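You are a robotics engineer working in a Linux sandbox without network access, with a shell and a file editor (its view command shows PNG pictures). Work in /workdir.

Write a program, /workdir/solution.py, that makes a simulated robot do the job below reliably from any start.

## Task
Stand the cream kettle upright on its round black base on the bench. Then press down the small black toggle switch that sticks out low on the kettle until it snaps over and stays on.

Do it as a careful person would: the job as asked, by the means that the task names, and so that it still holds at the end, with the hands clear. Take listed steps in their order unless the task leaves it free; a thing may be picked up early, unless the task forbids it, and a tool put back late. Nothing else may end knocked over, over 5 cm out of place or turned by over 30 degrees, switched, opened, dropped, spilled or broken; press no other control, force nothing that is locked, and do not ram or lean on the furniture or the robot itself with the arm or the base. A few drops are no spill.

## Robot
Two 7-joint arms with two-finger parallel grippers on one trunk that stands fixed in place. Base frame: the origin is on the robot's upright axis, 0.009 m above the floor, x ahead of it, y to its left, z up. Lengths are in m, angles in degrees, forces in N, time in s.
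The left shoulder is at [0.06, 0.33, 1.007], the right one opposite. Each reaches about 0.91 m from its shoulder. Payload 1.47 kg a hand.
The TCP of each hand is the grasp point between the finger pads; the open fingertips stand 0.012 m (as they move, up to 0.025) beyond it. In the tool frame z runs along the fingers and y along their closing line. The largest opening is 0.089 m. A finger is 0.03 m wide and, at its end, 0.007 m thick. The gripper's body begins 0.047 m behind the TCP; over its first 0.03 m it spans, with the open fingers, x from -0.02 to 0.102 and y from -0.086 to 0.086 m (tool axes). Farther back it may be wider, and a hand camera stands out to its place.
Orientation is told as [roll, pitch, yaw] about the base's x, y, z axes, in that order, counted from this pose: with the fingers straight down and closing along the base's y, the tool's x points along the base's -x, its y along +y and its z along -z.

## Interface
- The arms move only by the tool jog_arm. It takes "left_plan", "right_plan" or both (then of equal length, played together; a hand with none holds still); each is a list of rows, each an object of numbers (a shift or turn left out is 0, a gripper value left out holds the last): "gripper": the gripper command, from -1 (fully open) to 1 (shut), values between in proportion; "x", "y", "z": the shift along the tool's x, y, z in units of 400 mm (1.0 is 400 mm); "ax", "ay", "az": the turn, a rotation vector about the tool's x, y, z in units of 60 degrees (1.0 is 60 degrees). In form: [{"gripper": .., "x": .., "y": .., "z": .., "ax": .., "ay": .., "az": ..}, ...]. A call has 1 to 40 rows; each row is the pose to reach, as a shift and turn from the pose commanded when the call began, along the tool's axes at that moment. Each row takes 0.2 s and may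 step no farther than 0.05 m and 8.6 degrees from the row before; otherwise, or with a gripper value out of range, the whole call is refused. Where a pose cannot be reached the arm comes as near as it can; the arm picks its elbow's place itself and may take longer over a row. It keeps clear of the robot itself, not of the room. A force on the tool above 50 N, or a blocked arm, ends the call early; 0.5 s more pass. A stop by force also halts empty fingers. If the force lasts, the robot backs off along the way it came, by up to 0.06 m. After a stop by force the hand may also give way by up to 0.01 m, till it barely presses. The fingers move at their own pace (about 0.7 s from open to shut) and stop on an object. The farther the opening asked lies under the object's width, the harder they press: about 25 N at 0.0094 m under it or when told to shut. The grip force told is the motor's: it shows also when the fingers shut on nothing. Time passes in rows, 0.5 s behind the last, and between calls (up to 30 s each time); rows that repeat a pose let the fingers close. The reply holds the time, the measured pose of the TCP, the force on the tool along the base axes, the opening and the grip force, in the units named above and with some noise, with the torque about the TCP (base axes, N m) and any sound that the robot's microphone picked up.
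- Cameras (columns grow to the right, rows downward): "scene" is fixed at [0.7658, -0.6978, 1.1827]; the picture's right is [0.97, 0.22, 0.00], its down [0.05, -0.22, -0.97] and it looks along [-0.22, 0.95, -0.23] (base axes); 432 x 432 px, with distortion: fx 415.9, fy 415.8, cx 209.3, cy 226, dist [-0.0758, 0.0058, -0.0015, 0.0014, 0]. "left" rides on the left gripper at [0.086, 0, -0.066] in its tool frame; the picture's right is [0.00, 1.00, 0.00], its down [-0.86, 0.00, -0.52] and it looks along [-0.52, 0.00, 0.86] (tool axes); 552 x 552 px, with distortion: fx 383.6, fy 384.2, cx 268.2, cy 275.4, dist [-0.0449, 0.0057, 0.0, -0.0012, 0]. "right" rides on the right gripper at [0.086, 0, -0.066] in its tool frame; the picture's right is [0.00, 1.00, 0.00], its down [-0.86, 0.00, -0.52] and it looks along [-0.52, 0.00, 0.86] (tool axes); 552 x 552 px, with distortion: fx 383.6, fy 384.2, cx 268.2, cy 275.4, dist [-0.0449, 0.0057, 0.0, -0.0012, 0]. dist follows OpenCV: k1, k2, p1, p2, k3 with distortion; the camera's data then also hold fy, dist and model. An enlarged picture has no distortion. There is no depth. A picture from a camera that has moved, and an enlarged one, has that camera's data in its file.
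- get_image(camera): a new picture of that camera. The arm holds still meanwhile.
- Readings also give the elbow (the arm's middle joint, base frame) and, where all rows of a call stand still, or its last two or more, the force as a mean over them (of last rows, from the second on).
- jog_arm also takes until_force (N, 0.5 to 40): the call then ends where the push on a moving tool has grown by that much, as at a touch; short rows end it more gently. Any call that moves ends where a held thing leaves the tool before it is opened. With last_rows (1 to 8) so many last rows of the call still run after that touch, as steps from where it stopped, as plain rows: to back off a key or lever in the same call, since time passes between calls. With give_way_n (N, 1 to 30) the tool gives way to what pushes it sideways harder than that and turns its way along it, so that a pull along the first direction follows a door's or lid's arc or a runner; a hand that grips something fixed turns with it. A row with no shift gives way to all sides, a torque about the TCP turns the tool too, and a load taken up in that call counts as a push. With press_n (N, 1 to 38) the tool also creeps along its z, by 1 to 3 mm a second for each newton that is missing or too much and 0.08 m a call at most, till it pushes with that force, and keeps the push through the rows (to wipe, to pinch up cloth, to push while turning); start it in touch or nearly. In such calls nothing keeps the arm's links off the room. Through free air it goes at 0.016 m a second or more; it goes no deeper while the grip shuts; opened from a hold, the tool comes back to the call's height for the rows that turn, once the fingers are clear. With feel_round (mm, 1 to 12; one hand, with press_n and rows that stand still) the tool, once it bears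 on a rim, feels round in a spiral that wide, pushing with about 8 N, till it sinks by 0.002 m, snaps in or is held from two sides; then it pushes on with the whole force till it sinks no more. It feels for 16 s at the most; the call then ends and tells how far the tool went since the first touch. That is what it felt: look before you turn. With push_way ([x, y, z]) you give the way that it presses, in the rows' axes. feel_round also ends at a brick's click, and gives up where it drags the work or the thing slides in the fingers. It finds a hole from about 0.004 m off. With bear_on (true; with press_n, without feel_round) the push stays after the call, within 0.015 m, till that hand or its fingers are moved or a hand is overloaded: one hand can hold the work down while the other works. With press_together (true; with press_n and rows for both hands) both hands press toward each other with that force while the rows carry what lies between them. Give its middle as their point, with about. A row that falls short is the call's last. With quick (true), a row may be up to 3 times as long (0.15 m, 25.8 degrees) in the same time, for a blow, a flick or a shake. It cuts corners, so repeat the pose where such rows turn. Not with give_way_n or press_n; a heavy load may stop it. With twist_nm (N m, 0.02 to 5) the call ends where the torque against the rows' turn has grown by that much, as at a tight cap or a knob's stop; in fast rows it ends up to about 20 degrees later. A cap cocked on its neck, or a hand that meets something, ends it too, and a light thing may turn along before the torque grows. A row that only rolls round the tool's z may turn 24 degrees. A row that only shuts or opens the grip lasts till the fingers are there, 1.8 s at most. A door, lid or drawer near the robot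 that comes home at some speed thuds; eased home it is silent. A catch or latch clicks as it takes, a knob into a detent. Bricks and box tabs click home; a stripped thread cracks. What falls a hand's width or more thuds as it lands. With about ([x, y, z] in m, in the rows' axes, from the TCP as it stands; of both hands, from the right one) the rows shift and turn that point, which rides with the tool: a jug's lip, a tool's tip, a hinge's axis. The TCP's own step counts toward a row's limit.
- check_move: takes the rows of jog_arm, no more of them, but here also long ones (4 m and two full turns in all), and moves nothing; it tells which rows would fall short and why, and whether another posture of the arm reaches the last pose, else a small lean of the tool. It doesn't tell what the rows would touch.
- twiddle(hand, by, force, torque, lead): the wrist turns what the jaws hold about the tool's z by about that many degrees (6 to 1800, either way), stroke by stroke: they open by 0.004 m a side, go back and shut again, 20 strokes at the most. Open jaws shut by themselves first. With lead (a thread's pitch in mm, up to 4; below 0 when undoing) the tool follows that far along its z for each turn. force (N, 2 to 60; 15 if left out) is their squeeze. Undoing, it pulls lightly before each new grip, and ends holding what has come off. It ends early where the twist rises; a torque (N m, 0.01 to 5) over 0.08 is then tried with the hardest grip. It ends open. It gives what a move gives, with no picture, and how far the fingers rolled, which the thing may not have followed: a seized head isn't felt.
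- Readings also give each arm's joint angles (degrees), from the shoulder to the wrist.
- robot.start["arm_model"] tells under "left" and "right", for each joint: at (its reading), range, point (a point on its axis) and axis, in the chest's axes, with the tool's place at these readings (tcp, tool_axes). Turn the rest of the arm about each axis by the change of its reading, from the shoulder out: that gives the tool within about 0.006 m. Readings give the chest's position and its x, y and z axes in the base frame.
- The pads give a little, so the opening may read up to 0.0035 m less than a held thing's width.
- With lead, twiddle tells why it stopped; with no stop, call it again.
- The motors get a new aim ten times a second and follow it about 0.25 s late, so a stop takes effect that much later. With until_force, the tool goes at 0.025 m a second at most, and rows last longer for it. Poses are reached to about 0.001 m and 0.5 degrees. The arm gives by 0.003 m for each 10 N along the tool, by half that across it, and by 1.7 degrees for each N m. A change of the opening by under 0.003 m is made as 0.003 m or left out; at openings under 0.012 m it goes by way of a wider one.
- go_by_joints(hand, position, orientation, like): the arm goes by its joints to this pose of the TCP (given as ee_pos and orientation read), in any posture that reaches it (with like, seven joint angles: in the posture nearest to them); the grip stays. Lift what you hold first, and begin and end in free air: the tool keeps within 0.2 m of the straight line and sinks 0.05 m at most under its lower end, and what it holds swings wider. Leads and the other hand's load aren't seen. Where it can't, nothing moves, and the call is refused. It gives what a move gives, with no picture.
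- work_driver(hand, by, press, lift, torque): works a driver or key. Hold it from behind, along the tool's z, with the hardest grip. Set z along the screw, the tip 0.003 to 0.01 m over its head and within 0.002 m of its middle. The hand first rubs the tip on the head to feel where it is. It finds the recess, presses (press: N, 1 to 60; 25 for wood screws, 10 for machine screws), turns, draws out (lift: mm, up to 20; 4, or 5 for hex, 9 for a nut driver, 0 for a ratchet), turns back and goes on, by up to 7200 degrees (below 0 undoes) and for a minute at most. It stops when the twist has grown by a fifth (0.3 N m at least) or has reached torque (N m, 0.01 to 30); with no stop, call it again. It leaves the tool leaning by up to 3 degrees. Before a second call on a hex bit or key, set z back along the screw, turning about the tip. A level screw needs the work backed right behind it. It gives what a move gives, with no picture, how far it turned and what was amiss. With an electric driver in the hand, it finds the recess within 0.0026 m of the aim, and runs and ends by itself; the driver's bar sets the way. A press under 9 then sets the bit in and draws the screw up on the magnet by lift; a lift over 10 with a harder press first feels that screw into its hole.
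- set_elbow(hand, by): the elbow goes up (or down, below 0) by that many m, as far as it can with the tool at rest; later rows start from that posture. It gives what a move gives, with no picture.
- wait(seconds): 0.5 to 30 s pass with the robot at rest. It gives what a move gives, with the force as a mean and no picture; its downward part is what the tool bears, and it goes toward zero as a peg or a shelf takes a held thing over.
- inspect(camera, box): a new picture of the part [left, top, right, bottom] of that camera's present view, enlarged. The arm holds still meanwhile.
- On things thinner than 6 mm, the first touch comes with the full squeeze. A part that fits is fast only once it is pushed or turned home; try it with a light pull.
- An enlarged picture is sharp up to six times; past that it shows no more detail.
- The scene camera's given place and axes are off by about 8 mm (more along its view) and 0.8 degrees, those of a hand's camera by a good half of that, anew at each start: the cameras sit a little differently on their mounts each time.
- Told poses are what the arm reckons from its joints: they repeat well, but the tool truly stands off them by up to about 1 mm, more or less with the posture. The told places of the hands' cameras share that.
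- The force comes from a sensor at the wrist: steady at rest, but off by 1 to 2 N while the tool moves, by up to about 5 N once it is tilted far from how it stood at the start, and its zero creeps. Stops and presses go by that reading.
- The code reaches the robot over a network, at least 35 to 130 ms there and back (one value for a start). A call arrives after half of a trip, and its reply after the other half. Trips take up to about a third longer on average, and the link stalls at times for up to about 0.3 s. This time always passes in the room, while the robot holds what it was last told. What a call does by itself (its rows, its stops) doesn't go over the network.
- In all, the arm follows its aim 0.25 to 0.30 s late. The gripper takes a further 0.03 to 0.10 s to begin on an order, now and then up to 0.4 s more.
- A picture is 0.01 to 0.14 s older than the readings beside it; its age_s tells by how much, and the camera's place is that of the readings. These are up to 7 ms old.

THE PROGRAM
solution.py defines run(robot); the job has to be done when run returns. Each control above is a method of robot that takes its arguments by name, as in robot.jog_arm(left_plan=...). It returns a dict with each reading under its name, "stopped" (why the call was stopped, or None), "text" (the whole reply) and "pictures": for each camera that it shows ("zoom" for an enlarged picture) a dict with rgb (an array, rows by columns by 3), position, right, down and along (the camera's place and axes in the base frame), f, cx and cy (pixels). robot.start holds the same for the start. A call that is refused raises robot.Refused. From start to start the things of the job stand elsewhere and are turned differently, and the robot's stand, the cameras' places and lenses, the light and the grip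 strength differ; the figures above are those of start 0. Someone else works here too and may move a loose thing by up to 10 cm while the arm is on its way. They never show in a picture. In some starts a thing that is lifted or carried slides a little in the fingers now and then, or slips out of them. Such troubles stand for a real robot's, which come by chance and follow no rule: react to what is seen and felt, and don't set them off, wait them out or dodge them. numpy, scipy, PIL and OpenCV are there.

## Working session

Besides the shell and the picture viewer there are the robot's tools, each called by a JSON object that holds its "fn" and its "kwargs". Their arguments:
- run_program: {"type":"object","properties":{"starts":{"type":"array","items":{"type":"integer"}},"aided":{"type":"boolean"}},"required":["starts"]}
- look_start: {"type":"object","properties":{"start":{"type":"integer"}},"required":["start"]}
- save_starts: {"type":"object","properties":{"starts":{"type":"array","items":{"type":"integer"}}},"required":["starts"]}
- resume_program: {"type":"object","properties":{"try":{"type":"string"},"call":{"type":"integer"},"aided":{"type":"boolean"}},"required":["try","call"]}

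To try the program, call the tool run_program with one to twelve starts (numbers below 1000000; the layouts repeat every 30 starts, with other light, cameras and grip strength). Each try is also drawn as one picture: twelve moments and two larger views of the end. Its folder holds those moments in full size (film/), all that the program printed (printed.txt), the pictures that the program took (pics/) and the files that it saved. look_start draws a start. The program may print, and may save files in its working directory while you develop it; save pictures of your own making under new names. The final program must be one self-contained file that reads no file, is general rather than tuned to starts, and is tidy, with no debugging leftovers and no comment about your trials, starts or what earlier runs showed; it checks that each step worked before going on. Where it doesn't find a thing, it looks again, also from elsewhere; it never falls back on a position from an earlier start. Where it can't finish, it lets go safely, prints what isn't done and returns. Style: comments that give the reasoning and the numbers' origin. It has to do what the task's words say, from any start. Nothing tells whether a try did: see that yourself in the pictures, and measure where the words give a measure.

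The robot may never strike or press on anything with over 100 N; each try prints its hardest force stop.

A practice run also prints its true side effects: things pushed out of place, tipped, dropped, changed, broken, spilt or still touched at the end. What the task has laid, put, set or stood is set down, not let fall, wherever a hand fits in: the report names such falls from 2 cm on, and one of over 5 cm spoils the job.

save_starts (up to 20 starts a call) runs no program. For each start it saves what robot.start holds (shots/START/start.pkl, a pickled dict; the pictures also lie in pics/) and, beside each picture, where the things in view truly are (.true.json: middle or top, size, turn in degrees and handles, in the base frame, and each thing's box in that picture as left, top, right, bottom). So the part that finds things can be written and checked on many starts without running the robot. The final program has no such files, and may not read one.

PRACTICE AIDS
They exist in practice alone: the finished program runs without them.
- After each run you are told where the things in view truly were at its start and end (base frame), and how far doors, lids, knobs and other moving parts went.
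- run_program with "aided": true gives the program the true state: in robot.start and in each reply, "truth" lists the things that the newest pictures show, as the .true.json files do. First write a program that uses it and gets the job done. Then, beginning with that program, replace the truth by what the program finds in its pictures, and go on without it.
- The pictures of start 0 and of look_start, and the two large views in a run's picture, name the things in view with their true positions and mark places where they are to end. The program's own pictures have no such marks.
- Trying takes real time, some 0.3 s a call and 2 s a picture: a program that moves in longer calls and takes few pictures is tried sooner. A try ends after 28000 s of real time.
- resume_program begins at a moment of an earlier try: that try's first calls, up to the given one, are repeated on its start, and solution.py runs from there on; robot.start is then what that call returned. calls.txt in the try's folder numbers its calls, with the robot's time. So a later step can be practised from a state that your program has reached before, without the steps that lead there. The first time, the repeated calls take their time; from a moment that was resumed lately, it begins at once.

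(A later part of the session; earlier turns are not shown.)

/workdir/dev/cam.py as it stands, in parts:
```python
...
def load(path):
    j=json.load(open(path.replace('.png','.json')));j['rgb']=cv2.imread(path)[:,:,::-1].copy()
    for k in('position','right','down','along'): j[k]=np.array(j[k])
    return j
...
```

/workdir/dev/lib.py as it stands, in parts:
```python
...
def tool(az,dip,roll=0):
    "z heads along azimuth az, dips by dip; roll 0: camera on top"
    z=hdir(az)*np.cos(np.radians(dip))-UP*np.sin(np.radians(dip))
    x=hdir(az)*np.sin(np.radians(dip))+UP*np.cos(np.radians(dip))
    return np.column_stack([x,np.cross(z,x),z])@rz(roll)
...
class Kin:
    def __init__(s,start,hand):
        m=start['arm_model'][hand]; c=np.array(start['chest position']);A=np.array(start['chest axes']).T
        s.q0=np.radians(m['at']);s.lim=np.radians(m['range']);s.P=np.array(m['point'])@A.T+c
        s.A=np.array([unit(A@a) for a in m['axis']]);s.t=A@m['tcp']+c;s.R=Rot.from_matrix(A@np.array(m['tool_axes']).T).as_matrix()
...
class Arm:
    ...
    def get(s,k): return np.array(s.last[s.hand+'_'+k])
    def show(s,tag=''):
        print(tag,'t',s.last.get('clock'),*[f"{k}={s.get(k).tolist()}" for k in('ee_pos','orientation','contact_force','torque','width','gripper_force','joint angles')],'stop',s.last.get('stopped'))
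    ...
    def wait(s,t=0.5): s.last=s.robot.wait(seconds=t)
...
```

```bash
mkdir -p /workdir/src; cd /workdir; cat > src/a_head.py <<'E'
"""Stand the kettle on its base, then press its switch down.

The kettle weighs about 14 N and a hand squeezes with about 25 N, so a grip on
the upright of the handle lets it swing.  The hand therefore comes in level from
the side and pinches the handle's top bar from above and below, close to the
body: the lever is short, and the lower finger carries the kettle like a hook.

That grip needs the handle to lie across the arm, so a small planner picks the
hand, the side and the turn in which the kettle is set down, with stops on the
bench where one carry can't do it.  Kettle and base are found by fitting their
black outlines to the pictures of all three cameras; the same fit works out how
each camera really sits on its mount.

Lengths are in m, forces in N and angles in degrees, unless a comment says otherwise.
"""
from collections import namedtuple

import cv2
import numpy as np
from scipy.interpolate import CubicSpline
from scipy.ndimage import map_coordinates, maximum_filter
from scipy.spatial.transform import Rotation

HANDS = ("left", "right")
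CAMERAS = HANDS + ("scene",)
UP = np.array([0.0, 0.0, 1.0])

# Shape of the kettle, measured from calibrated pictures.  Its frame has the origin
# in the middle of the foot, z up and x toward the handle.
FOOT_RADIUS = 0.078
BAND_TOP = 0.0145                           # the black band round the foot ends here
TOP_RADIUS, BODY_TOP = 0.0605, 0.193        # the cream body is a cone up to here
LID_MIDDLE, LID_AXES = np.array([0, 0, 0.1978]), np.array([0.0584, 0.0584, 0.0067])
KNOB_MIDDLE, KNOB_AXES = np.array([-0.0128, 0, 0.2211]), np.array([0.0114, 0.0114, 0.0038])
KETTLE_HEIGHT, KETTLE_SPAN = 0.225, 0.138   # top of the knob; outside of the handle
TUBE_RADIUS = 0.0112
HANDLE_LINE = CubicSpline(                  # middle line of the handle, from the top down
    [0, 0.028, 0.052, 0.073, 0.115, 0.152, 0.174, 0.194, 0.217],
    [[0.0614, 0, 0.1743], [0.0966, 0, 0.1775], [0.1122, 0, 0.1704], [0.1194, 0, 0.1597],
     [0.1236, 0, 0.1129], [0.1257, 0, 0.0699], [0.1216, 0, 0.0551], [0.1088, 0, 0.0438],
     [0.0774, 0, 0.0356]], bc_type="natural")
GAUGE_BEARINGS, GAUGE_HEIGHTS = (-112.3, -92.0), (0.0311, 0.1425)   # the dark water gauge
SWITCH_BEARING = -60.0                      # from the handle
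SWITCH_PIVOT = (0.072, 0.022)               # radius and height
SWITCH_TRAVEL = 14.0                        # from off to on
PADDLE_RADII, PADDLE_HALF_WIDTH = (0.099, 0.1255), 0.0124
PADDLE_OUTLINE = (0.0184, 0.0218)           # heights of the outline of its rounded edges
PADDLE_TOP = 0.0255

# The base is a dish whose floor is as wide as the kettle's foot.
BASE_RADIUS, BASE_OUTLINE_TOP = 0.0895, 0.0206
BASE_RIM, BASE_FLOOR = 0.023, 0.0166

# Work bench height.  It only centres the search; the fit then measures the real one.
USUAL_BENCH = 0.85


class Trouble(Exception):
    """A step did not work, but the job may go on after a new look."""


class GiveUp(Exception):
    """The job can't be finished."""


# ---------------------------------------------------------------- geometry

def unit(v):
    return v / (np.linalg.norm(v, axis=-1, keepdims=True) + 1e-12)


def heading(degrees):
    """Level unit vectors at these bearings."""
    a = np.radians(degrees)
    return np.stack([np.cos(a), np.sin(a), np.zeros_like(a)], axis=-1)


def bearing(v):
    return np.degrees(np.arctan2(v[..., 1], v[..., 0]))


def level_norm(v):
    return np.hypot(v[..., 0], v[..., 1])


def wrap(degrees):
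    return (degrees + 180.0) % 360.0 - 180.0


def turn(axis, degrees):
    return Rotation.from_rotvec(np.multiply.outer(degrees, axis), degrees=True).as_matrix()


def body_radius(height):
    return FOOT_RADIUS + (TOP_RADIUS - FOOT_RADIUS) * (height - BAND_TOP) / (BODY_TOP - BAND_TOP)


class Pose(namedtuple("Pose", "p R")):
    """A place and axes (as columns)."""

    def __matmul__(self, other):
        return Pose(self.p + self.R @ other.p, self.R @ other.R)

    def inverse(self):
        return Pose(-self.R.T @ self.p, self.R.T)

    def apply(self, points):
        return points @ self.R.T + self.p

    def shifted(self, by):
        return Pose(self.p + by, self.R)

    def backed(self, by):
        """This tool pose, drawn back along its fingers."""
        return self.shifted(-by * self.R[:, 2])

    def turn_to(self, other):
        """Rotation vector to the other pose, in this one's axes."""
        return Rotation.from_matrix(self.R.T @ other.R).as_rotvec(degrees=True)

    def toward(self, other, share):
        part = Rotation.from_rotvec(share * self.turn_to(other), degrees=True).as_matrix()
        return Pose(self.p + share * (other.p - self.p), self.R @ part)

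    @property
    def yaw(self):
        return float(bearing(self.R[:, 0]))

    @property
    def tilt(self):
        return float(np.degrees(np.arccos(min(1.0, self.R[2, 2]))))


def upright(place, yaw):
    return Pose(np.array(place, float), turn(UP, yaw))


def tool_axes(course, dip, roll=0.0):
    """Fingers along this bearing and dipped by so much; at roll 0 the camera is on top."""
    down, ahead = np.sin(np.radians(dip)), np.cos(np.radians(dip))
    z = ahead * heading(course) - down * UP
    x = down * heading(course) + ahead * UP
    return np.column_stack([x, np.cross(z, x), z]) @ turn(UP, roll)


def fill_in(poses, step, swing):
    """The way through these poses in steps of at most this length and turn, without the first."""
    way = []
    for a, b in zip(poses, poses[1:]):
        count = max(np.linalg.norm(b.p - a.p) / step, np.linalg.norm(a.turn_to(b)) / swing)
        count = max(1, int(np.ceil(count - 1e-6)))
        way += [a.toward(b, (i + 1) / count) for i in range(count)]
    return way


E
cat > src/b_arm.py <<'E'
# ---------------------------------------------------------------- the arms

FINGERS_DOWN = np.diag([-1.0, 1.0, -1.0])   # the tool's axes at orientation [0, 0, 0]
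FULL_OPENING = 0.089
FINGERTIP = 0.025                           # shut fingers end this far beyond the TCP

# Balls that cover the hand, as x, y, z in the tool frame and radius: the gripper's
# body, the wrist behind it and the camera.  Sizes are from the robot's description.
HAND_BALLS = np.array([[0, 0, -0.085, 0.05], [0, 0, -0.135, 0.052], [0, 0, -0.19, 0.05],
                       [0, 0, -0.245, 0.055], [0.088, 0, -0.07, 0.028], [0.055, 0, -0.1, 0.025]])
# The same for one finger and its links, with y counted from the pad.
FINGER_BALLS = np.array([[x, y, z, r] for x in (-0.008, 0.008) for y, z, r in
                         [(0.004, 0.016, 0.011), (0.006, 0.002, 0.012), (0.011, -0.014, 0.015),
                          (0.022, -0.032, 0.02), (0.03, -0.055, 0.02)]])
LINK_RADIUS = 0.065


class Chain:
    """Kinematics of one arm, for many postures at once.  Joint angles are in radians."""

    def __init__(self, start, hand):
        model = start["arm_model"][hand]
        chest = Pose(np.array(start["chest position"]), np.array(start["chest axes"]).T)
        self.rest = np.radians(model["at"])
        self.low, self.high = np.radians(model["range"]).T
        self.points = chest.apply(np.array(model["point"]))
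        self.axes = unit(np.array(model["axis"]) @ chest.R.T)
        axes = Rotation.from_matrix(chest.R @ np.array(model["tool_axes"]).T).as_matrix()
        self.tool = Pose(chest.apply(np.array(model["tcp"])), axes)
        self.shoulder, elbow, wrist = self.points[[1, 3, 5]]
        self.stretch = np.linalg.norm(elbow - self.shoulder) + np.linalg.norm(wrist - elbow)
        offset = self.tool.inverse().apply(wrist)
        self.wrist_back, self.wrist_aside = -offset[2], np.hypot(offset[0], offset[1])

    def forward(self, q):
        """TCP, tool axes, and each joint's point and axis."""
        R, shift = np.tile(np.eye(3), (len(q), 1, 1)), np.zeros((len(q), 3))
        points, axes = [], []
        for point, axis, angle in zip(self.points, self.axes, (q - self.rest).T):
            points.append(R @ point + shift)
            axes.append(R @ axis)
            cross = np.cross(np.eye(3), axis)
            R = R @ (np.eye(3) + np.multiply.outer(np.sin(angle), cross)
                     + np.multiply.outer(1 - np.cos(angle), cross @ cross))
            shift = points[-1] - R @ point
        return R @ self.tool.p + shift, R @ self.tool.R, np.stack(points, 1), np.stack(axes, 1)

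    def solve(self, q, pose, rounds):
        """Least joint motion toward a pose, which is also how the robot jogs.  Tells which got there."""
        for _ in range(rounds):
            tcp, R, points, axes = self.forward(q)
            twist = Rotation.from_matrix(pose.R @ R.transpose(0, 2, 1)).as_rotvec()
            error = np.hstack([pose.p - tcp, 0.3 * twist])      # a radian counts as 0.3 m
            J = np.concatenate([np.cross(axes, tcp[:, None] - points), 0.3 * axes], axis=2)
            pull = np.linalg.solve(J.transpose(0, 2, 1) @ J + 1e-4 * np.eye(6), error[..., None])
            move = (J @ pull)[..., 0]
            move /= np.maximum(1.0, np.abs(move).max(axis=1, keepdims=True) / 0.5)
            q = np.clip(q + move, self.low, self.high)
        return q, np.linalg.norm(error, axis=1) < 0.001

    def joint_room(self, q):
        """Degrees to the nearest end of a joint's range."""
        return np.degrees(np.minimum(q - self.low, self.high - q).min(axis=-1))

    def spare_reach(self, tcp, along):
        """How much farther the arm could stretch with the TCP here and the fingers along this way."""
        span = tcp - self.wrist_back * along - self.shoulder
        ahead = np.sum(span * along, axis=-1)
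        aside = np.sqrt(np.maximum(np.sum(span * span, axis=-1) - ahead ** 2, 0.0))
        return self.stretch - np.hypot(ahead, aside - self.wrist_aside)

    def balls(self, q, opening=FULL_OPENING):
        """Middles and radii of balls that cover the arm: links first, then the hand, then the fingers."""
        tcp, R, points, _ = self.forward(q)
        shoulder, elbow, wrist = points[:, 1], points[:, 3], points[:, 5]
        links = [shoulder + s * (elbow - shoulder) for s in (0.0, 0.33, 0.67)]
        links += [elbow + s * (wrist - elbow) for s in np.linspace(0, 1, 6)]
        finger = FINGER_BALLS + [0, opening / 2, 0, 0]
        hand = np.vstack([HAND_BALLS, finger, finger * [1, -1, 1, 1]])
        middles = np.concatenate([np.stack(links, 1), tcp[:, None] + hand[:, :3] @ R.transpose(0, 2, 1)], 1)
        return middles, np.concatenate([np.full(len(links), LINK_RADIUS), hand[:, 3]])


class Arm:
    """One arm: its latest readings and its moves, by poses in the base frame."""

    def __init__(self, robot, hand, readings):
        self.robot, self.hand, self.readings = robot, hand, readings
        self.chain = Chain(robot.start, hand)
        self.side = 1.0 if hand == "left" else -1.0
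        self.aim = self.pose                # rows count from the pose last commanded

    def read(self, name):
        return np.array(self.readings[f"{self.hand}_{name}"], float)

    @property
    def pose(self):
        R = Rotation.from_euler("xyz", self.read("orientation"), degrees=True).as_matrix()
        return Pose(self.read("ee_pos"), R @ FINGERS_DOWN)

    @property
    def joints(self):
        return np.radians(self.read("joint angles"))

    def balls(self):
        middles, radii = self.chain.balls(self.joints[None], float(self.read("width")))
        return middles[0], radii

    def feel(self):
        """Force and torque on the tool at rest."""
        self.readings.update(self.robot.wait(seconds=0.5))
        return self.read("contact_force"), self.read("torque")

    def play(self, way, opening=None, **options):
        """One row for each pose.  True if the arm got to the last one."""
        for first in range(0, len(way), 40):
            part, rows = way[first:first + 40], []
            for pose in part:
                # jog_arm counts in units of 0.4 m and 60 degrees.
                values = np.r_[self.aim.R.T @ (pose.p - self.aim.p) / 0.4, self.aim.turn_to(pose) / 60]
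                rows.append(dict(zip(("x", "y", "z", "ax", "ay", "az"), values.tolist())))
                if opening is not None:
                    rows[-1]["gripper"] = 1 - 2 * opening / FULL_OPENING
            self.readings.update(self.robot.jog_arm(**{f"{self.hand}_plan": rows}, **options))
            # A full load bends the arm by about 5 mm and 2 degrees; more means it fell short.
            if (self.readings["stopped"] or np.linalg.norm(self.pose.p - part[-1].p) > 0.012
                    or np.linalg.norm(self.pose.turn_to(part[-1])) > 5):
                self.aim = self.pose
                return False
            self.aim = part[-1]
        return True

    def move(self, *poses, step=0.03, swing=6.0, **options):
        return self.play(fill_in([self.aim, *poses], step, swing), **options)

    def set_fingers(self, opening):
        self.play([self.aim] * 4, opening)

    def swing_to(self, pose, posture):
        """Go by the joints, through free air.  False if the robot finds no such way."""
        orientation = Rotation.from_matrix(pose.R @ FINGERS_DOWN).as_euler("xyz", degrees=True)
        try:
            self.readings.update(self.robot.go_by_joints(
                hand=self.hand, position=pose.p.tolist(), orientation=orientation.tolist(),
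                like=np.degrees(posture).tolist()))
        except self.robot.Refused:
            return False
        self.aim = self.pose
        return np.linalg.norm(self.aim.p - pose.p) < 0.01


E
cat > src/c_vision.py <<'E'
# ---------------------------------------------------------------- seeing

class View:
    """One picture, with the balls that cover the robot's arms in it."""

    def __init__(self, picture, camera, arms):
        self.camera = CAMERAS.index(camera)
        axes = np.column_stack([picture[name] for name in ("right", "down", "along")])
        self.told = self.pose = Pose(np.array(picture["position"]), Rotation.from_matrix(axes).as_matrix())
        self.focal = np.array([picture["f"], picture.get("fy", picture["f"])])
        self.middle = np.array([picture["cx"], picture["cy"]])
        self.lens = picture.get("dist", np.zeros(5))
        rgb = cv2.GaussianBlur(np.asarray(picture["rgb"], np.float32), (0, 0), 0.7)
        self.size = np.array(rgb.shape[1::-1])
        # The light differs, so all levels are shares of the picture's white, which is the bench.
        rgb /= max(np.percentile(rgb.mean(axis=2), 95), 1.0)
        self.grey = rgb.mean(axis=2)
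        self.dark = np.clip((0.55 - rgb.max(axis=2)) / 0.2, 0, 1)
        self.pale = np.clip((rgb.min(axis=2) - 0.3) / 0.15, 0, 1)
        middles, radii = (np.concatenate(part) for part in zip(*(arm.balls() for arm in arms)))
        # A hand camera sits among the balls of its own hand, which don't hide anything from it.
        keep = self.told.inverse().apply(middles)[:, 2] > radii + 0.005
        self.middles, self.radii = middles[keep], radii[keep]

    def mount(self, error):
        """Correct the told camera pose by a shift and a turn (radians) in its own axes."""
        self.pose = self.told @ Pose(error[:3], Rotation.from_rotvec(error[3:]).as_matrix())

    def project(self, points):
        """Pixels and depths."""
        local = (points - self.pose.p) @ self.pose.R
        depth = np.maximum(local[..., 2], 1e-3)
        x, y = np.clip(local[..., 0] / depth, -2, 2), np.clip(local[..., 1] / depth, -2, 2)
        k1, k2, p1, p2, k3 = self.lens
        r2 = x * x + y * y
        gain = 1 + r2 * (k1 + r2 * (k2 + r2 * k3))
        bent = np.stack([x * gain + 2 * p1 * x * y + p2 * (r2 + 2 * x * x),
                         y * gain + p1 * (r2 + 2 * y * y) + 2 * p2 * x * y], axis=-1)
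        return bent * self.focal + self.middle, depth

    def in_frame(self, pixels, depth):
        return (depth > 0.04) & np.all((pixels > 4) & (pixels < self.size - 5), axis=-1)

    def robot_depth(self):
        """For each pixel, the depth of the robot's part in it."""
        image = np.full(self.grey.shape, np.inf, np.float32)
        pixels, depths = self.project(self.middles)
        for i in np.argsort(-depths):
            radius = self.radii[i] * self.focal[0] / depths[i]
            cv2.circle(image, tuple(pixels[i].astype(int).tolist()), int(radius), float(depths[i]), -1)
        return image

    def shares(self, image, points, robot_depth, shown=True):
        """Mean of an image over the points of the last axis that show, and their share of all."""
        pixels, depth = self.project(points)
        column, row = np.moveaxis(np.clip(np.rint(pixels), 0, self.size - 1).astype(int), -1, 0)
        shown = shown & self.in_frame(pixels, depth) & (depth < robot_depth[row, column])
        return (image[row, column] * shown).sum(-1) / np.maximum(shown.sum(-1), 1), shown.mean(-1)


def behind_balls(points, eye, middles, radii):
    rays, spans = unit(points - eye), middles - eye
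    along = rays @ spans.T
    miss2 = np.sum(spans * spans, axis=1) - along ** 2
    nearer = along < np.linalg.norm(points - eye, axis=1)[:, None] - radii / 2
    return np.any((miss2 < radii ** 2) & (along > 0) & nearer, axis=1)


def behind_body(points, eye):
    """Which points the kettle's body hides; all in the kettle's frame."""
    way = points[..., None, :] + np.linspace(0.005, 0.35, 48)[:, None] * unit(eye - points)[..., None, :]
    height = way[..., 2]
    inside = (level_norm(way) < body_radius(height) - 0.001) & (height > 0) & (height < LID_MIDDLE[2])
    return inside.any(axis=-1)


def paddle_point(radius, aside, height, angle):
    """A point of the switch in the kettle's frame, with the switch turned down by this angle."""
    pivot = np.array([SWITCH_PIVOT[0], 0.0, SWITCH_PIVOT[1]])
    points = np.stack(np.broadcast_arrays(radius, aside, height), axis=-1)
    return ((points - pivot) @ turn([0, 1, 0], angle).T + pivot) @ turn(UP, SWITCH_BEARING).T


# Points on an edge between black and light, the edge's direction, and the way to its light side.
Edges = namedtuple("Edges", "points along outward part")
ROUND, TELLTALE, PADDLE, BASE = range(4)    # parts: those that don't show the kettle's turn, those that do, ...


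def join_edges(pieces):
    return Edges(*(np.concatenate(column) for column in zip(*pieces)))


def pick_edges(edges, keep):
    return Edges(*(column[keep] for column in edges))


def edge_piece(points, along, outward, part, keep=True):
    points, along, outward = np.broadcast_arrays(points, along, outward)
    edges = Edges(points, unit(along), unit(outward), np.full(len(points), part))
    return pick_edges(edges, np.broadcast_to(keep, len(points)))


def dome_edges(middle, axes, eye, count):
    """The upper half of an ellipsoid's outline."""
    sight = (eye - middle) / axes
    distance = np.linalg.norm(sight)
    side = unit(np.cross(sight, UP))
    top = np.cross(side, sight / distance)
    angle = np.linspace(0, np.pi, count)[:, None]
    outward = np.cos(angle) * side + np.sin(angle) * top
    along = np.cos(angle) * top - np.sin(angle) * side
    points = middle + axes * (sight / distance ** 2 + np.sqrt(1 - distance ** -2) * outward)
    return edge_piece(points, axes * along, axes * outward, ROUND, points[:, 0] > -0.04)    # not by the spout


def kettle_edges(eye, switch, over_base):
    """The outlines of the kettle's black parts as seen from the eye; all in the kettle's frame."""
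    def faces(points, least):
        return np.sum(unit(eye - points) * heading(bearing(points)), axis=1) > least

    ring = heading(np.arange(0, 360, 4.0))
    foot = FOOT_RADIUS * ring
    pieces = [edge_piece(foot + BAND_TOP * UP, np.cross(UP, ring), UP, ROUND, faces(foot, 0.1)),
              dome_edges(LID_MIDDLE, LID_AXES, eye, 25), dome_edges(KNOB_MIDDLE, KNOB_AXES, eye, 7)]
    if not over_base:                       # there the foot is black on black
        pieces.append(edge_piece(foot - 0.0006 * ring, np.cross(UP, ring), -UP, ROUND, faces(foot, 0.1)))

    places = np.linspace(0.006, 0.211, 50)
    line, along = HANDLE_LINE(places), unit(HANDLE_LINE(places, 1))
    across = np.cross(along, unit(eye - line))
    for outward in (unit(across), -unit(across)):
        pieces.append(edge_piece(line + TUBE_RADIUS * outward, along, outward, TELLTALE,
                                 np.linalg.norm(across, axis=1) > 0.6))     # not where seen end on

    heights = np.linspace(GAUGE_HEIGHTS[0] + 0.009, GAUGE_HEIGHTS[1] - 0.009, 10)[:, None]
    for angle, sign in zip(GAUGE_BEARINGS, (-1, 1)):
        points = body_radius(heights) * heading(angle) + heights * UP
        pieces.append(edge_piece(points, points[-1] - points[0], sign * heading(angle + 90), TELLTALE,
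                                 faces(points, 0.35)))

    (near, far), half = PADDLE_RADII, PADDLE_HALF_WIDTH
    corners = np.array([[near, -half], [far, -half], [far, half], [near, half]])
    for a, b in zip(corners, corners[1:]):
        ends = paddle_point(*np.array([a, b]).T, PADDLE_OUTLINE[0], switch)
        outward = unit(np.cross(ends[1] - ends[0], UP))
        lower = (eye - ends[0]) @ outward > 0
        flat = a + np.linspace(0.2, 0.8, 6)[:, None] * (b - a)
        points = paddle_point(*flat.T, PADDLE_OUTLINE[0 if lower else 1], switch)
        pieces.append(edge_piece(points, ends[1] - ends[0], outward + (-UP if lower else UP), PADDLE))
    return join_edges(pieces)


def base_edges(base, eye):
    """The base's outline: its lower edge toward the eye and its upper edge beyond."""
    ring = heading(np.arange(0, 360, 3.0))
    points = base + BASE_RADIUS * ring
    front = (np.sum((eye - points) * ring, axis=1) > 0)[:, None]
    return edge_piece(points + np.where(front, 0, BASE_OUTLINE_TOP) * UP, np.cross(UP, ring),
                      ring + np.where(front, -UP, UP), BASE)


def match_edges(view, edges, reach):
    """Look across each edge, this many m either way, for a step from black to light.

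    Gives the distance to the step in pixels (nan for none), how that distance changes as the
    point moves, the pixels to a metre, and whether the background is light enough to tell.
    """
    pixels, depth = view.project(edges.points)
    slopes = np.stack([view.project(edges.points + 1e-4 * axis)[0] - pixels for axis in np.eye(3)], 2) / 1e-4
    along = np.einsum("nij,nj->ni", slopes, edges.along)
    normal = unit(np.stack([along[:, 1], -along[:, 0]], axis=1))
    gradient = np.einsum("ni,nij->nj", normal, slopes)
    sign = np.sign(np.sum(gradient * edges.outward, axis=1))[:, None]
    normal, gradient = sign * normal, sign * gradient
    scale = view.focal[0] / depth
    span = max(2.0, reach * np.median(scale))

    steps = np.arange(-np.ceil(span) - 2, np.ceil(span) + 2.1, 0.5)
    probes = pixels[:, None] + steps[:, None] * normal[:, None]
    profile = map_coordinates(view.grey, [probes[..., 1], probes[..., 0]], order=1, mode="nearest")
    rise, inner, outer, steps = profile[:, 6:-2] - profile[:, 2:-6], profile[:, :-8], profile[:, 8:], steps[4:-4]
    peak = (rise >= np.roll(rise, 1, 1)) & (rise >= np.roll(rise, -1, 1)) & (rise > 0.06)
    peak[:, [0, -1]] = False
    score = rise * (peak & (inner < 0.7 * outer) & (inner < 0.6)) * np.exp(-0.5 * (steps / span) ** 2)
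    index, best = np.arange(len(pixels)), np.clip(score.argmax(axis=1), 1, len(steps) - 2)
    before, at, after = (rise[index, best + k] for k in (-1, 0, 1))
    offset = steps[best] + 0.25 * (before - after) / np.minimum(before - 2 * at + after, -1e-6)
    found = score[index, best] > 0
    return np.where(found, offset, np.nan), gradient, scale, found | (outer[:, len(steps) // 2] > 0.4)


class Estimate:
    """Where the things are and how the cameras sit, with the covariance of it all.

    Shifts are in m and turns in radians.  The kettle has a place, a lean about x and y, and a yaw.
    """
    BASE, KETTLE, SWITCH, SIZE = slice(18, 21), slice(21, 27), 27, 28

    def __init__(self):
        self.x = np.zeros(self.SIZE)
        self.x[[20, 23]] = USUAL_BENCH
        # The mounts' errors are those in the robot's description, largest along the view.
        hand, scene = [0.0025, 0.0025, 0.006] + [0.006] * 3, [0.005, 0.005, 0.01] + [0.009] * 3
        self.cov = np.diag(np.square(2 * hand + scene + [0.02] * 3 + [1.0] * 7))
        self.hits, self.tested = np.zeros(4), np.zeros(4)

    def copy(self):
        other = Estimate()
        other.x, other.cov = self.x.copy(), self.cov.copy()
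        return other

    @property
    def base(self):
        """Middle of the base's underside."""
        return self.x[self.BASE].copy()

    @property
    def bench(self):
        return self.base[2]

    @property
    def kettle(self):
        place, lean, yaw = np.split(self.x[self.KETTLE].copy(), [3, 5])
        return Pose(place, Rotation.from_rotvec([*lean, 0]).as_matrix() @ turn(UP, np.degrees(yaw[0])))

    @property
    def switch(self):
        return np.degrees(self.x[self.SWITCH])

    def forget(self, first, values, spreads):
        """Start anew on these unknowns, with these guesses."""
        index = np.arange(first, first + len(values))
        self.cov[index, :] = self.cov[:, index] = 0
        self.x[index], self.cov[index, index] = values, np.square(spreads)

    def guess_kettle(self, pose, lean=0.03):
        slant = np.cross(UP, pose.R[:, 2])
        yaw = bearing(Rotation.from_rotvec(-slant).apply(pose.R[:, 0]))
        self.forget(self.KETTLE.start, [*pose.p, *slant[:2], np.radians(yaw)], [0.03, 0.03, 0.01, lean, lean, 0.3])

    def guess_base(self, place):
        self.forget(self.BASE.start, place[:2], [0.03, 0.03])

    def guess_switch(self, angle, spread):
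        self.forget(self.SWITCH, [np.radians(angle)], [np.radians(spread)])

    def stand_level(self, height):
        """Take in that the kettle stands level, this high over the bench."""
        H = np.zeros((3, self.SIZE))
        H[0, [23, 20]], H[1, 24], H[2, 25] = (1, -1), 1, 1
        gain = self.cov @ H.T @ np.linalg.inv(H @ self.cov @ H.T + np.diag(np.square([0.0004, 0.002, 0.002])))
        self.x = self.x + gain @ ([height, 0, 0] - H @ self.x)
        self.cov = self.cov - gain @ H @ self.cov

    def mount(self, views):
        for view in views:
            view.mount(self.x[6 * view.camera:6 * view.camera + 6])

    def edges(self, view, with_kettle, with_base):
        """The edges that this view should show."""
        kettle, pieces = self.kettle, []
        eye = kettle.inverse().apply(view.pose.p)
        if with_kettle:
            over_base = with_base and level_norm(kettle.p - self.base) < BASE_RADIUS + FOOT_RADIUS
            own = kettle_edges(eye, self.switch, over_base)
            pieces.append(Edges(kettle.apply(own.points), own.along @ kettle.R.T, own.outward @ kettle.R.T, own.part))
        if with_base:
            pieces.append(base_edges(self.base, view.pose.p))
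        edges = join_edges(pieces)
        edges = pick_edges(edges, view.in_frame(*view.project(edges.points)))
        hidden = behind_balls(edges.points, view.pose.p, view.middles, view.radii)
        if with_kettle:
            hidden |= behind_body(kettle.inverse().apply(edges.points), eye)
        return pick_edges(edges, ~hidden)

    def fit(self, views, with_kettle=True, with_base=True):
        """Pull the outlines onto the pictures' edges, first from far and then ever more closely."""
        # Each picture also has errors of its own: the arm stands off its told pose by up to
        # 1 mm, and blur or glare moves all edges to one side by a fraction of a pixel.
        own_spread = np.array([0.0005] * 3 + [0.001] * 3 + [0.3])
        count = self.SIZE + 7 * len(views)
        prior = np.diag(np.r_[np.zeros(self.SIZE), np.tile(own_spread ** -2, len(views))])
        prior[:self.SIZE, :self.SIZE] = np.linalg.inv(self.cov)
        start = np.r_[self.x, np.zeros(count - self.SIZE)]
        state = start.copy()
        for reach in (0.02, 0.016, 0.012, 0.008, 0.005, 0.003, 0.002, 0.002):
            normal, pull = prior.copy(), prior @ (start - state)
            self.hits[:] = self.tested[:] = 0
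            kettle = self.kettle
            for i, view in enumerate(views):
                mount, own = 6 * view.camera, self.SIZE + 7 * i
                view.mount(state[mount:mount + 6] + state[own:own + 6])
                edges = self.edges(view, with_kettle, with_base)
                if len(edges.points) < 8:
                    continue
                offset, gradient, scale, testable = match_edges(view, edges, reach)
                offset = offset - state[own + 6]
                self.tested += np.bincount(edges.part, testable, 4)
                self.hits += np.bincount(edges.part, np.abs(offset) < np.maximum(1.0, 0.0012 * scale), 4)

                J = np.zeros((len(offset), count))
                on_base = (edges.part == BASE)[:, None]
                J[:, self.BASE] = gradient * on_base
                J[:, self.KETTLE] = np.hstack([gradient, np.cross(edges.points - kettle.p, gradient)]) * ~on_base
                lever = edges.points - kettle.apply(paddle_point(SWITCH_PIVOT[0], 0, SWITCH_PIVOT[1], 0))
                hinge = kettle.R @ heading(SWITCH_BEARING + 90)
                J[:, self.SWITCH] = np.cross(lever, gradient) @ hinge * (edges.part == PADDLE)
                J[:, mount:mount + 6] = J[:, own:own + 6] = -np.hstack(
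                    [gradient @ view.pose.R, np.cross(edges.points - view.pose.p, gradient) @ view.pose.R])
                J[:, own + 6] = 1

                # Edges are good to about 0.3 pixels and the model to 0.3 mm.  Neighbours err alike,
                # so four count as one, and those far off count little.
                spread = np.hypot(0.3, max(0.0003, (reach - 0.002) / 3) * scale)
                offset = np.nan_to_num(offset, nan=1e6)
                weight = (offset < 1e5) / (spread ** 2 + offset ** 2 / 2) / 4
                normal += J.T @ (weight[:, None] * J)
                pull += J.T @ (weight * offset)
            state += np.linalg.solve(normal, pull)
            self.x = state[:self.SIZE].copy()
        self.cov = np.linalg.inv(normal)[:self.SIZE, :self.SIZE]
        return self

    def support(self, *parts):
        """Share of these parts' edges that the last fit found; a handful of edges proves little."""
        return self.hits[list(parts)].sum() / (self.tested[list(parts)].sum() + 3 * len(parts) + 3)

    # Right fits find nine tenths of their edges, wrong ones less than half.
    def shows_kettle(self):
        return min(self.support(ROUND), self.support(TELLTALE, PADDLE)) > 0.6

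    def shows_base(self):
        return self.support(BASE) > 0.6


def best_cells(score_of, bench, count):
    """The best few separate places on the bench within the arms' reach, on a 1 cm grid."""
    x, y = np.meshgrid(np.arange(0.1, 1.15, 0.01), np.arange(-1.1, 1.1, 0.01), indexing="ij")
    cells = np.stack([x, y, np.full_like(x, bench)], axis=-1)
    score = score_of(cells.reshape(-1, 1, 3)).reshape(x.shape)
    peaks = np.flatnonzero((score == maximum_filter(score, size=7)) & (score > 0))
    return cells.reshape(-1, 3)[peaks[np.argsort(-score.flat[peaks])[:count]]]


def kettle_guesses(views, height):
    """Likely poses of the kettle: a pale body between a black lid and a black foot, then its handle."""
    depths = [view.robot_depth() for view in views]

    def place_score(cells):
        total = 0.0
        for view, depth in zip(views, depths):
            front = heading(bearing(view.pose.p - cells) + np.linspace(-55, 55, 5))
            body = np.concatenate([cells + body_radius(h) * front + h * UP for h in (0.04, 0.1, 0.165)], 1)
            lid = cells + 0.035 * heading(np.arange(0, 360, 60.0)) + (LID_MIDDLE[2] + LID_AXES[2]) * UP
            # The band is thin, so it may lie a few pixels off.
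            near_dark = cv2.dilate(view.dark, np.ones((9, 9), np.uint8))
            parts = [view.shares(view.pale, body, depth), view.shares(view.dark, lid, depth),
                     view.shares(near_dark, cells + FOOT_RADIUS * front + BAND_TOP / 2 * UP, depth)]
            total = total + sum(shown * np.log(np.clip(mean, 0.05, 0.8) / 0.4) for mean, shown in parts)
        return total

    yaws = np.arange(0, 360, 5.0)
    marks = np.vstack([HANDLE_LINE(np.linspace(0.015, 0.2, 16)),
                       paddle_point(np.array([0.105, 0.112, 0.119]), 0, SWITCH_PIVOT[1], 0),
                       [body_radius(h) * heading(GAUGE_BEARINGS[1] - 5) + h * UP for h in (0.05, 0.09, 0.13)]])
    marks = marks @ turn(UP, yaws).transpose(0, 2, 1)
    for place in best_cells(place_score, height, 4):
        score = 0.0
        for view, depth in zip(views, depths):
            near_dark = cv2.dilate(view.dark, np.ones((5, 5), np.uint8))
            mean, shown = view.shares(near_dark, place + marks, depth, ~behind_body(marks, view.pose.p - place))
            score = score + shown * (mean - 0.4)
        peaks = np.flatnonzero(score == maximum_filter(score, size=7, mode="wrap"))
        for i in peaks[np.argsort(-score[peaks])[:3]]:
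            yield upright(place, yaws[i])


def base_guesses(views, bench, kettle):
    """Likely places of the base: a black disc with a light ring round it."""
    ring = heading(np.arange(0, 360, 30.0))

    def score(cells):
        total = 0.0
        for view in views:
            depth = view.robot_depth()
            clear = ~behind_body(kettle.inverse().apply(cells + BASE_FLOOR * UP), kettle.inverse().apply(view.pose.p))
            parts = [view.shares(view.dark, cells + (BASE_RADIUS - 0.015) * ring + BASE_FLOOR * UP, depth, clear),
                     view.shares(1 - view.dark, cells + (BASE_RADIUS + 0.025) * ring + BASE_FLOOR * UP, depth, clear)]
            total = total + sum(shown * np.log(np.clip(mean, 0.05, 1) / 0.55) for mean, shown in parts)
        return total

    return best_cells(score, bench, 4)


def locate(known, views, expected):
    """Fit kettle and base to these views, or None.

    Either thing may have been moved since the last look, so its last place (expected for the
    kettle) is only the first guess, and the whole bench is searched where that doesn't fit.
    """
    def attempt(kettle, base):
        estimate = known.copy()
        estimate.guess_kettle(kettle)
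        estimate.guess_base(known.base if base is None else base)
        return estimate.fit(views, with_base=base is not None)

    def kettle_candidates():
        if expected is not None:
            yield expected
        for rise in (0.0, BASE_FLOOR, -0.015):
            known.mount(views)
            yield from list(kettle_guesses(views, known.bench + rise))

    def base_candidates(kettle):
        known.mount(views)
        yield from base_guesses(views, known.bench, kettle)
        yield kettle.p

    for guess in kettle_candidates():
        estimate = attempt(guess, None if expected is None else known.base)
        if not estimate.shows_kettle():
            continue
        if estimate.shows_base():
            return estimate
        kettle = estimate.kettle
        for base in base_candidates(kettle):
            estimate = attempt(kettle, base)
            if estimate.shows_kettle() and estimate.shows_base():
                return estimate
        return None
    return None


E
cat > dev/tv.py <<'E'
import sys,glob,json,pickle,time,types
import numpy as np
src=''.join(open(f'/workdir/src/{n}.py').read() for n in('a_head','b_arm','c_vision'));exec(src)
np.set_printoptions(precision=1,suppress=True,linewidth=200)
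def true(s):
    T={}
    for f in glob.glob(f'shots/{s}/pics/*.true.json'):
        for t in json.load(open(f))['things']: T[t['name']+('_goal' if 'top' in t else '')]=t
    k=T['kettle'];c=np.array(k['centre'])-0.0316*heading(k['yaw']);c[2]=k['foot_top_z'][0];b=np.array(T['kettle base_goal']['top']);b[2]=c[2]
    return c,k['yaw'],b
def setup(s):
    st=pickle.load(open(f'shots/{s}/start.pkl','rb'));rb=types.SimpleNamespace(start=st);rd=dict(st);arms=[Arm(rb,h,rd) for h in HANDS]
    return st,arms
if __name__=='__main__':
  for s in (map(int,sys.argv[1:]) if len(sys.argv)>1 else range(30)):
    st,arms=setup(s);views=[View(st['pictures'][c],c,arms) for c in CAMERAS];c,yaw,b=true(s)
    t=time.time();k=Estimate();k.guess_switch(0,0.5);e=locate(k,views,None);t=time.time()-t
    if e is None:
        e=k.copy();e.guess_kettle(upright(c,yaw));e.guess_base(b);e.fit(views);print('FAILED',end=' ')
    print(s,'%.1fs'%t,'K',(e.kettle.p-c)*1000,'yaw %.1f tilt %.1f'%(wrap(e.kettle.yaw-yaw),e.kettle.tilt),'B',(e.base-b)*1000,e.hits.astype(int),e.tested.astype(int))
E
export OMP_NUM_THREADS=1; python3 dev/tv.py
```

```text
0 0.7s K [-3.5  3.2  4.1] yaw 0.1 tilt 0.1 B [-3.   3.4  3.8] [164 194  35 253] [180 204  41 259]
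1 0.6s K [3.6 5.2 4. ] yaw 0.7 tilt 0.4 B [2.6 6.4 3.6] [154  88  33 206] [162  92  36 213]
2 0.6s K [1.8 1.2 3.5] yaw -0.2 tilt 0.5 B [0.8 0.9 4.5] [155 199  41 218] [174 213  51 219]
3 0.6s K [-2.7  0.8  4.4] yaw 0.2 tilt 0.0 B [-0.9  2.6  4.2] [141 200  36 283] [147 202  36 293]
4 0.6s K [-3.6 -4.3  4.1] yaw 0.2 tilt 0.1 B [-5.4 -2.1  4.3] [143 219  30 199] [160 232  30 210]
5 0.6s K [-1.6  1.6  0.1] yaw -0.3 tilt 0.2 B [-2.9  3.4 -0.4] [138 162  34 218] [157 184  34 222]
6 0.6s K [ 1.3  1.8 -0.6] yaw 0.7 tilt 0.7 B [ 0.4  3.3 -0.8] [154 146  27 203] [178 170  27 204]
FAILED 7 2.6s K [-3.4  2.4 -1.1] yaw -0.1 tilt 0.3 B [-2.1  3.5 -3. ] [129 160  36 180] [221 172  36 184]
8 0.7s K [-5.6 -0.7  2.8] yaw -0.7 tilt 0.1 B [-6.2  0.3  3.2] [222 163  19 192] [234 167  29 199]
9 0.7s K [-2.6 -3.9  9.3] yaw 0.5 tilt 0.4 B [-2.1 -2.4  7.8] [181 223  33 217] [205 229  33 220]
10 0.7s K [-3.9 -3.8  7. ] yaw 0.0 tilt 0.2 B [-3.3 -3.4  6.4] [201 125  26 183] [217 130  26 186]
11 0.6s K [-1.1 -1.8  5.2] yaw -0.0 tilt 0.4 B [ 1.2 -0.9  7.3] [169 207  36 184] [178 212  36 198]
12 0.7s K [-5.3  3.8  2.9] yaw 0.3 tilt 0.2 B [-5.5  4.4  2.2] [192  89  18 262] [202  94  18 263]
13 0.6s K [ 5.1 -1.7  7. ] yaw -0.1 tilt 0.3 B [ 3.3 -1.2  6.7] [186 182  34 193] [208 187  35 200]
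14 0.6s K [ 3.3  3.7 -2. ] yaw 0.5 tilt 0.2 B [ 4.7  4.  -3. ] [174  73  23 223] [194  81  24 226]
15 1.6s K [ 0.5 -0.5  5. ] yaw 0.3 tilt 0.1 B [1.7 0.  4.7] [157 134  27 262] [165 144  27 274]
16 0.6s K [-2.3  3.2 -1.1] yaw -0.7 tilt 0.2 B [-3.   3.5 -0.3] [185  62  18 242] [197  72  19 247]
17 0.6s K [4.2 4.  5.6] yaw -0.4 tilt 0.1 B [1.7 3.8 6.3] [161 127  52 217] [174 140  52 219]
18 0.8s K [-1.5 -0.6  2.6] yaw -0.5 tilt 0.4 B [-2.2  0.6  3.1] [147  71  33 194] [151  74  34 200]
19 0.6s K [ 1.9 -1.2 -1.5] yaw 0.3 tilt 0.2 B [ 0.4 -2.  -0.7] [192 134  12 229] [207 141  12 237]
20 0.6s K [-1.8  0.7  3.8] yaw -0.5 tilt 0.3 B [-0.3  0.3  3.6] [169 200  27 253] [184 205  27 255]
21 0.7s K [-2.8 -0.1  3.2] yaw -0.2 tilt 0.2 B [-0.9  2.1  3.3] [176 247  47 222] [199 260  47 233]
22 0.7s K [-1.9 -0.7  4.2] yaw -0.3 tilt 0.1 B [-1.7  1.3  3.2] [191 130   8 251] [198 140   8 255]
23 0.7s K [-4.1 -1.   4. ] yaw 0.2 tilt 0.1 B [-3.4 -0.5  4.2] [163 159  30 233] [184 167  30 240]
24 0.7s K [-3.8 -0.1  7.4] yaw -0.5 tilt 0.1 B [-3.1  0.1  7.5] [176  88  34 233] [191  88  34 250]
25 0.6s K [-5.2  1.   4.4] yaw -0.0 tilt 0.2 B [-6.7  0.7  4.7] [179 196  38 240] [199 198  38 240]
26 0.7s K [-5.1 -3.3  6.8] yaw -0.5 tilt 0.3 B [-3.2 -0.9  7.8] [159 197  29 241] [200 209  36 252]
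27 0.7s K [-4.5  3.1 10. ] yaw 0.2 tilt 0.1 B [ 3.1  5.8 13.6] [143  69  18 104] [157  80  18 152]
28 0.6s K [-5.5  1.7  1.4] yaw -0.6 tilt 0.3 B [-6.4  1.1  7.4] [147 172  27 120] [168 182  27 138]
29 0.6s K [-3.1 -2.9  2.4] yaw -0.4 tilt 0.1 B [-3.7 -0.1  3. ] [141 216  37 251] [150 220  39 253]
```

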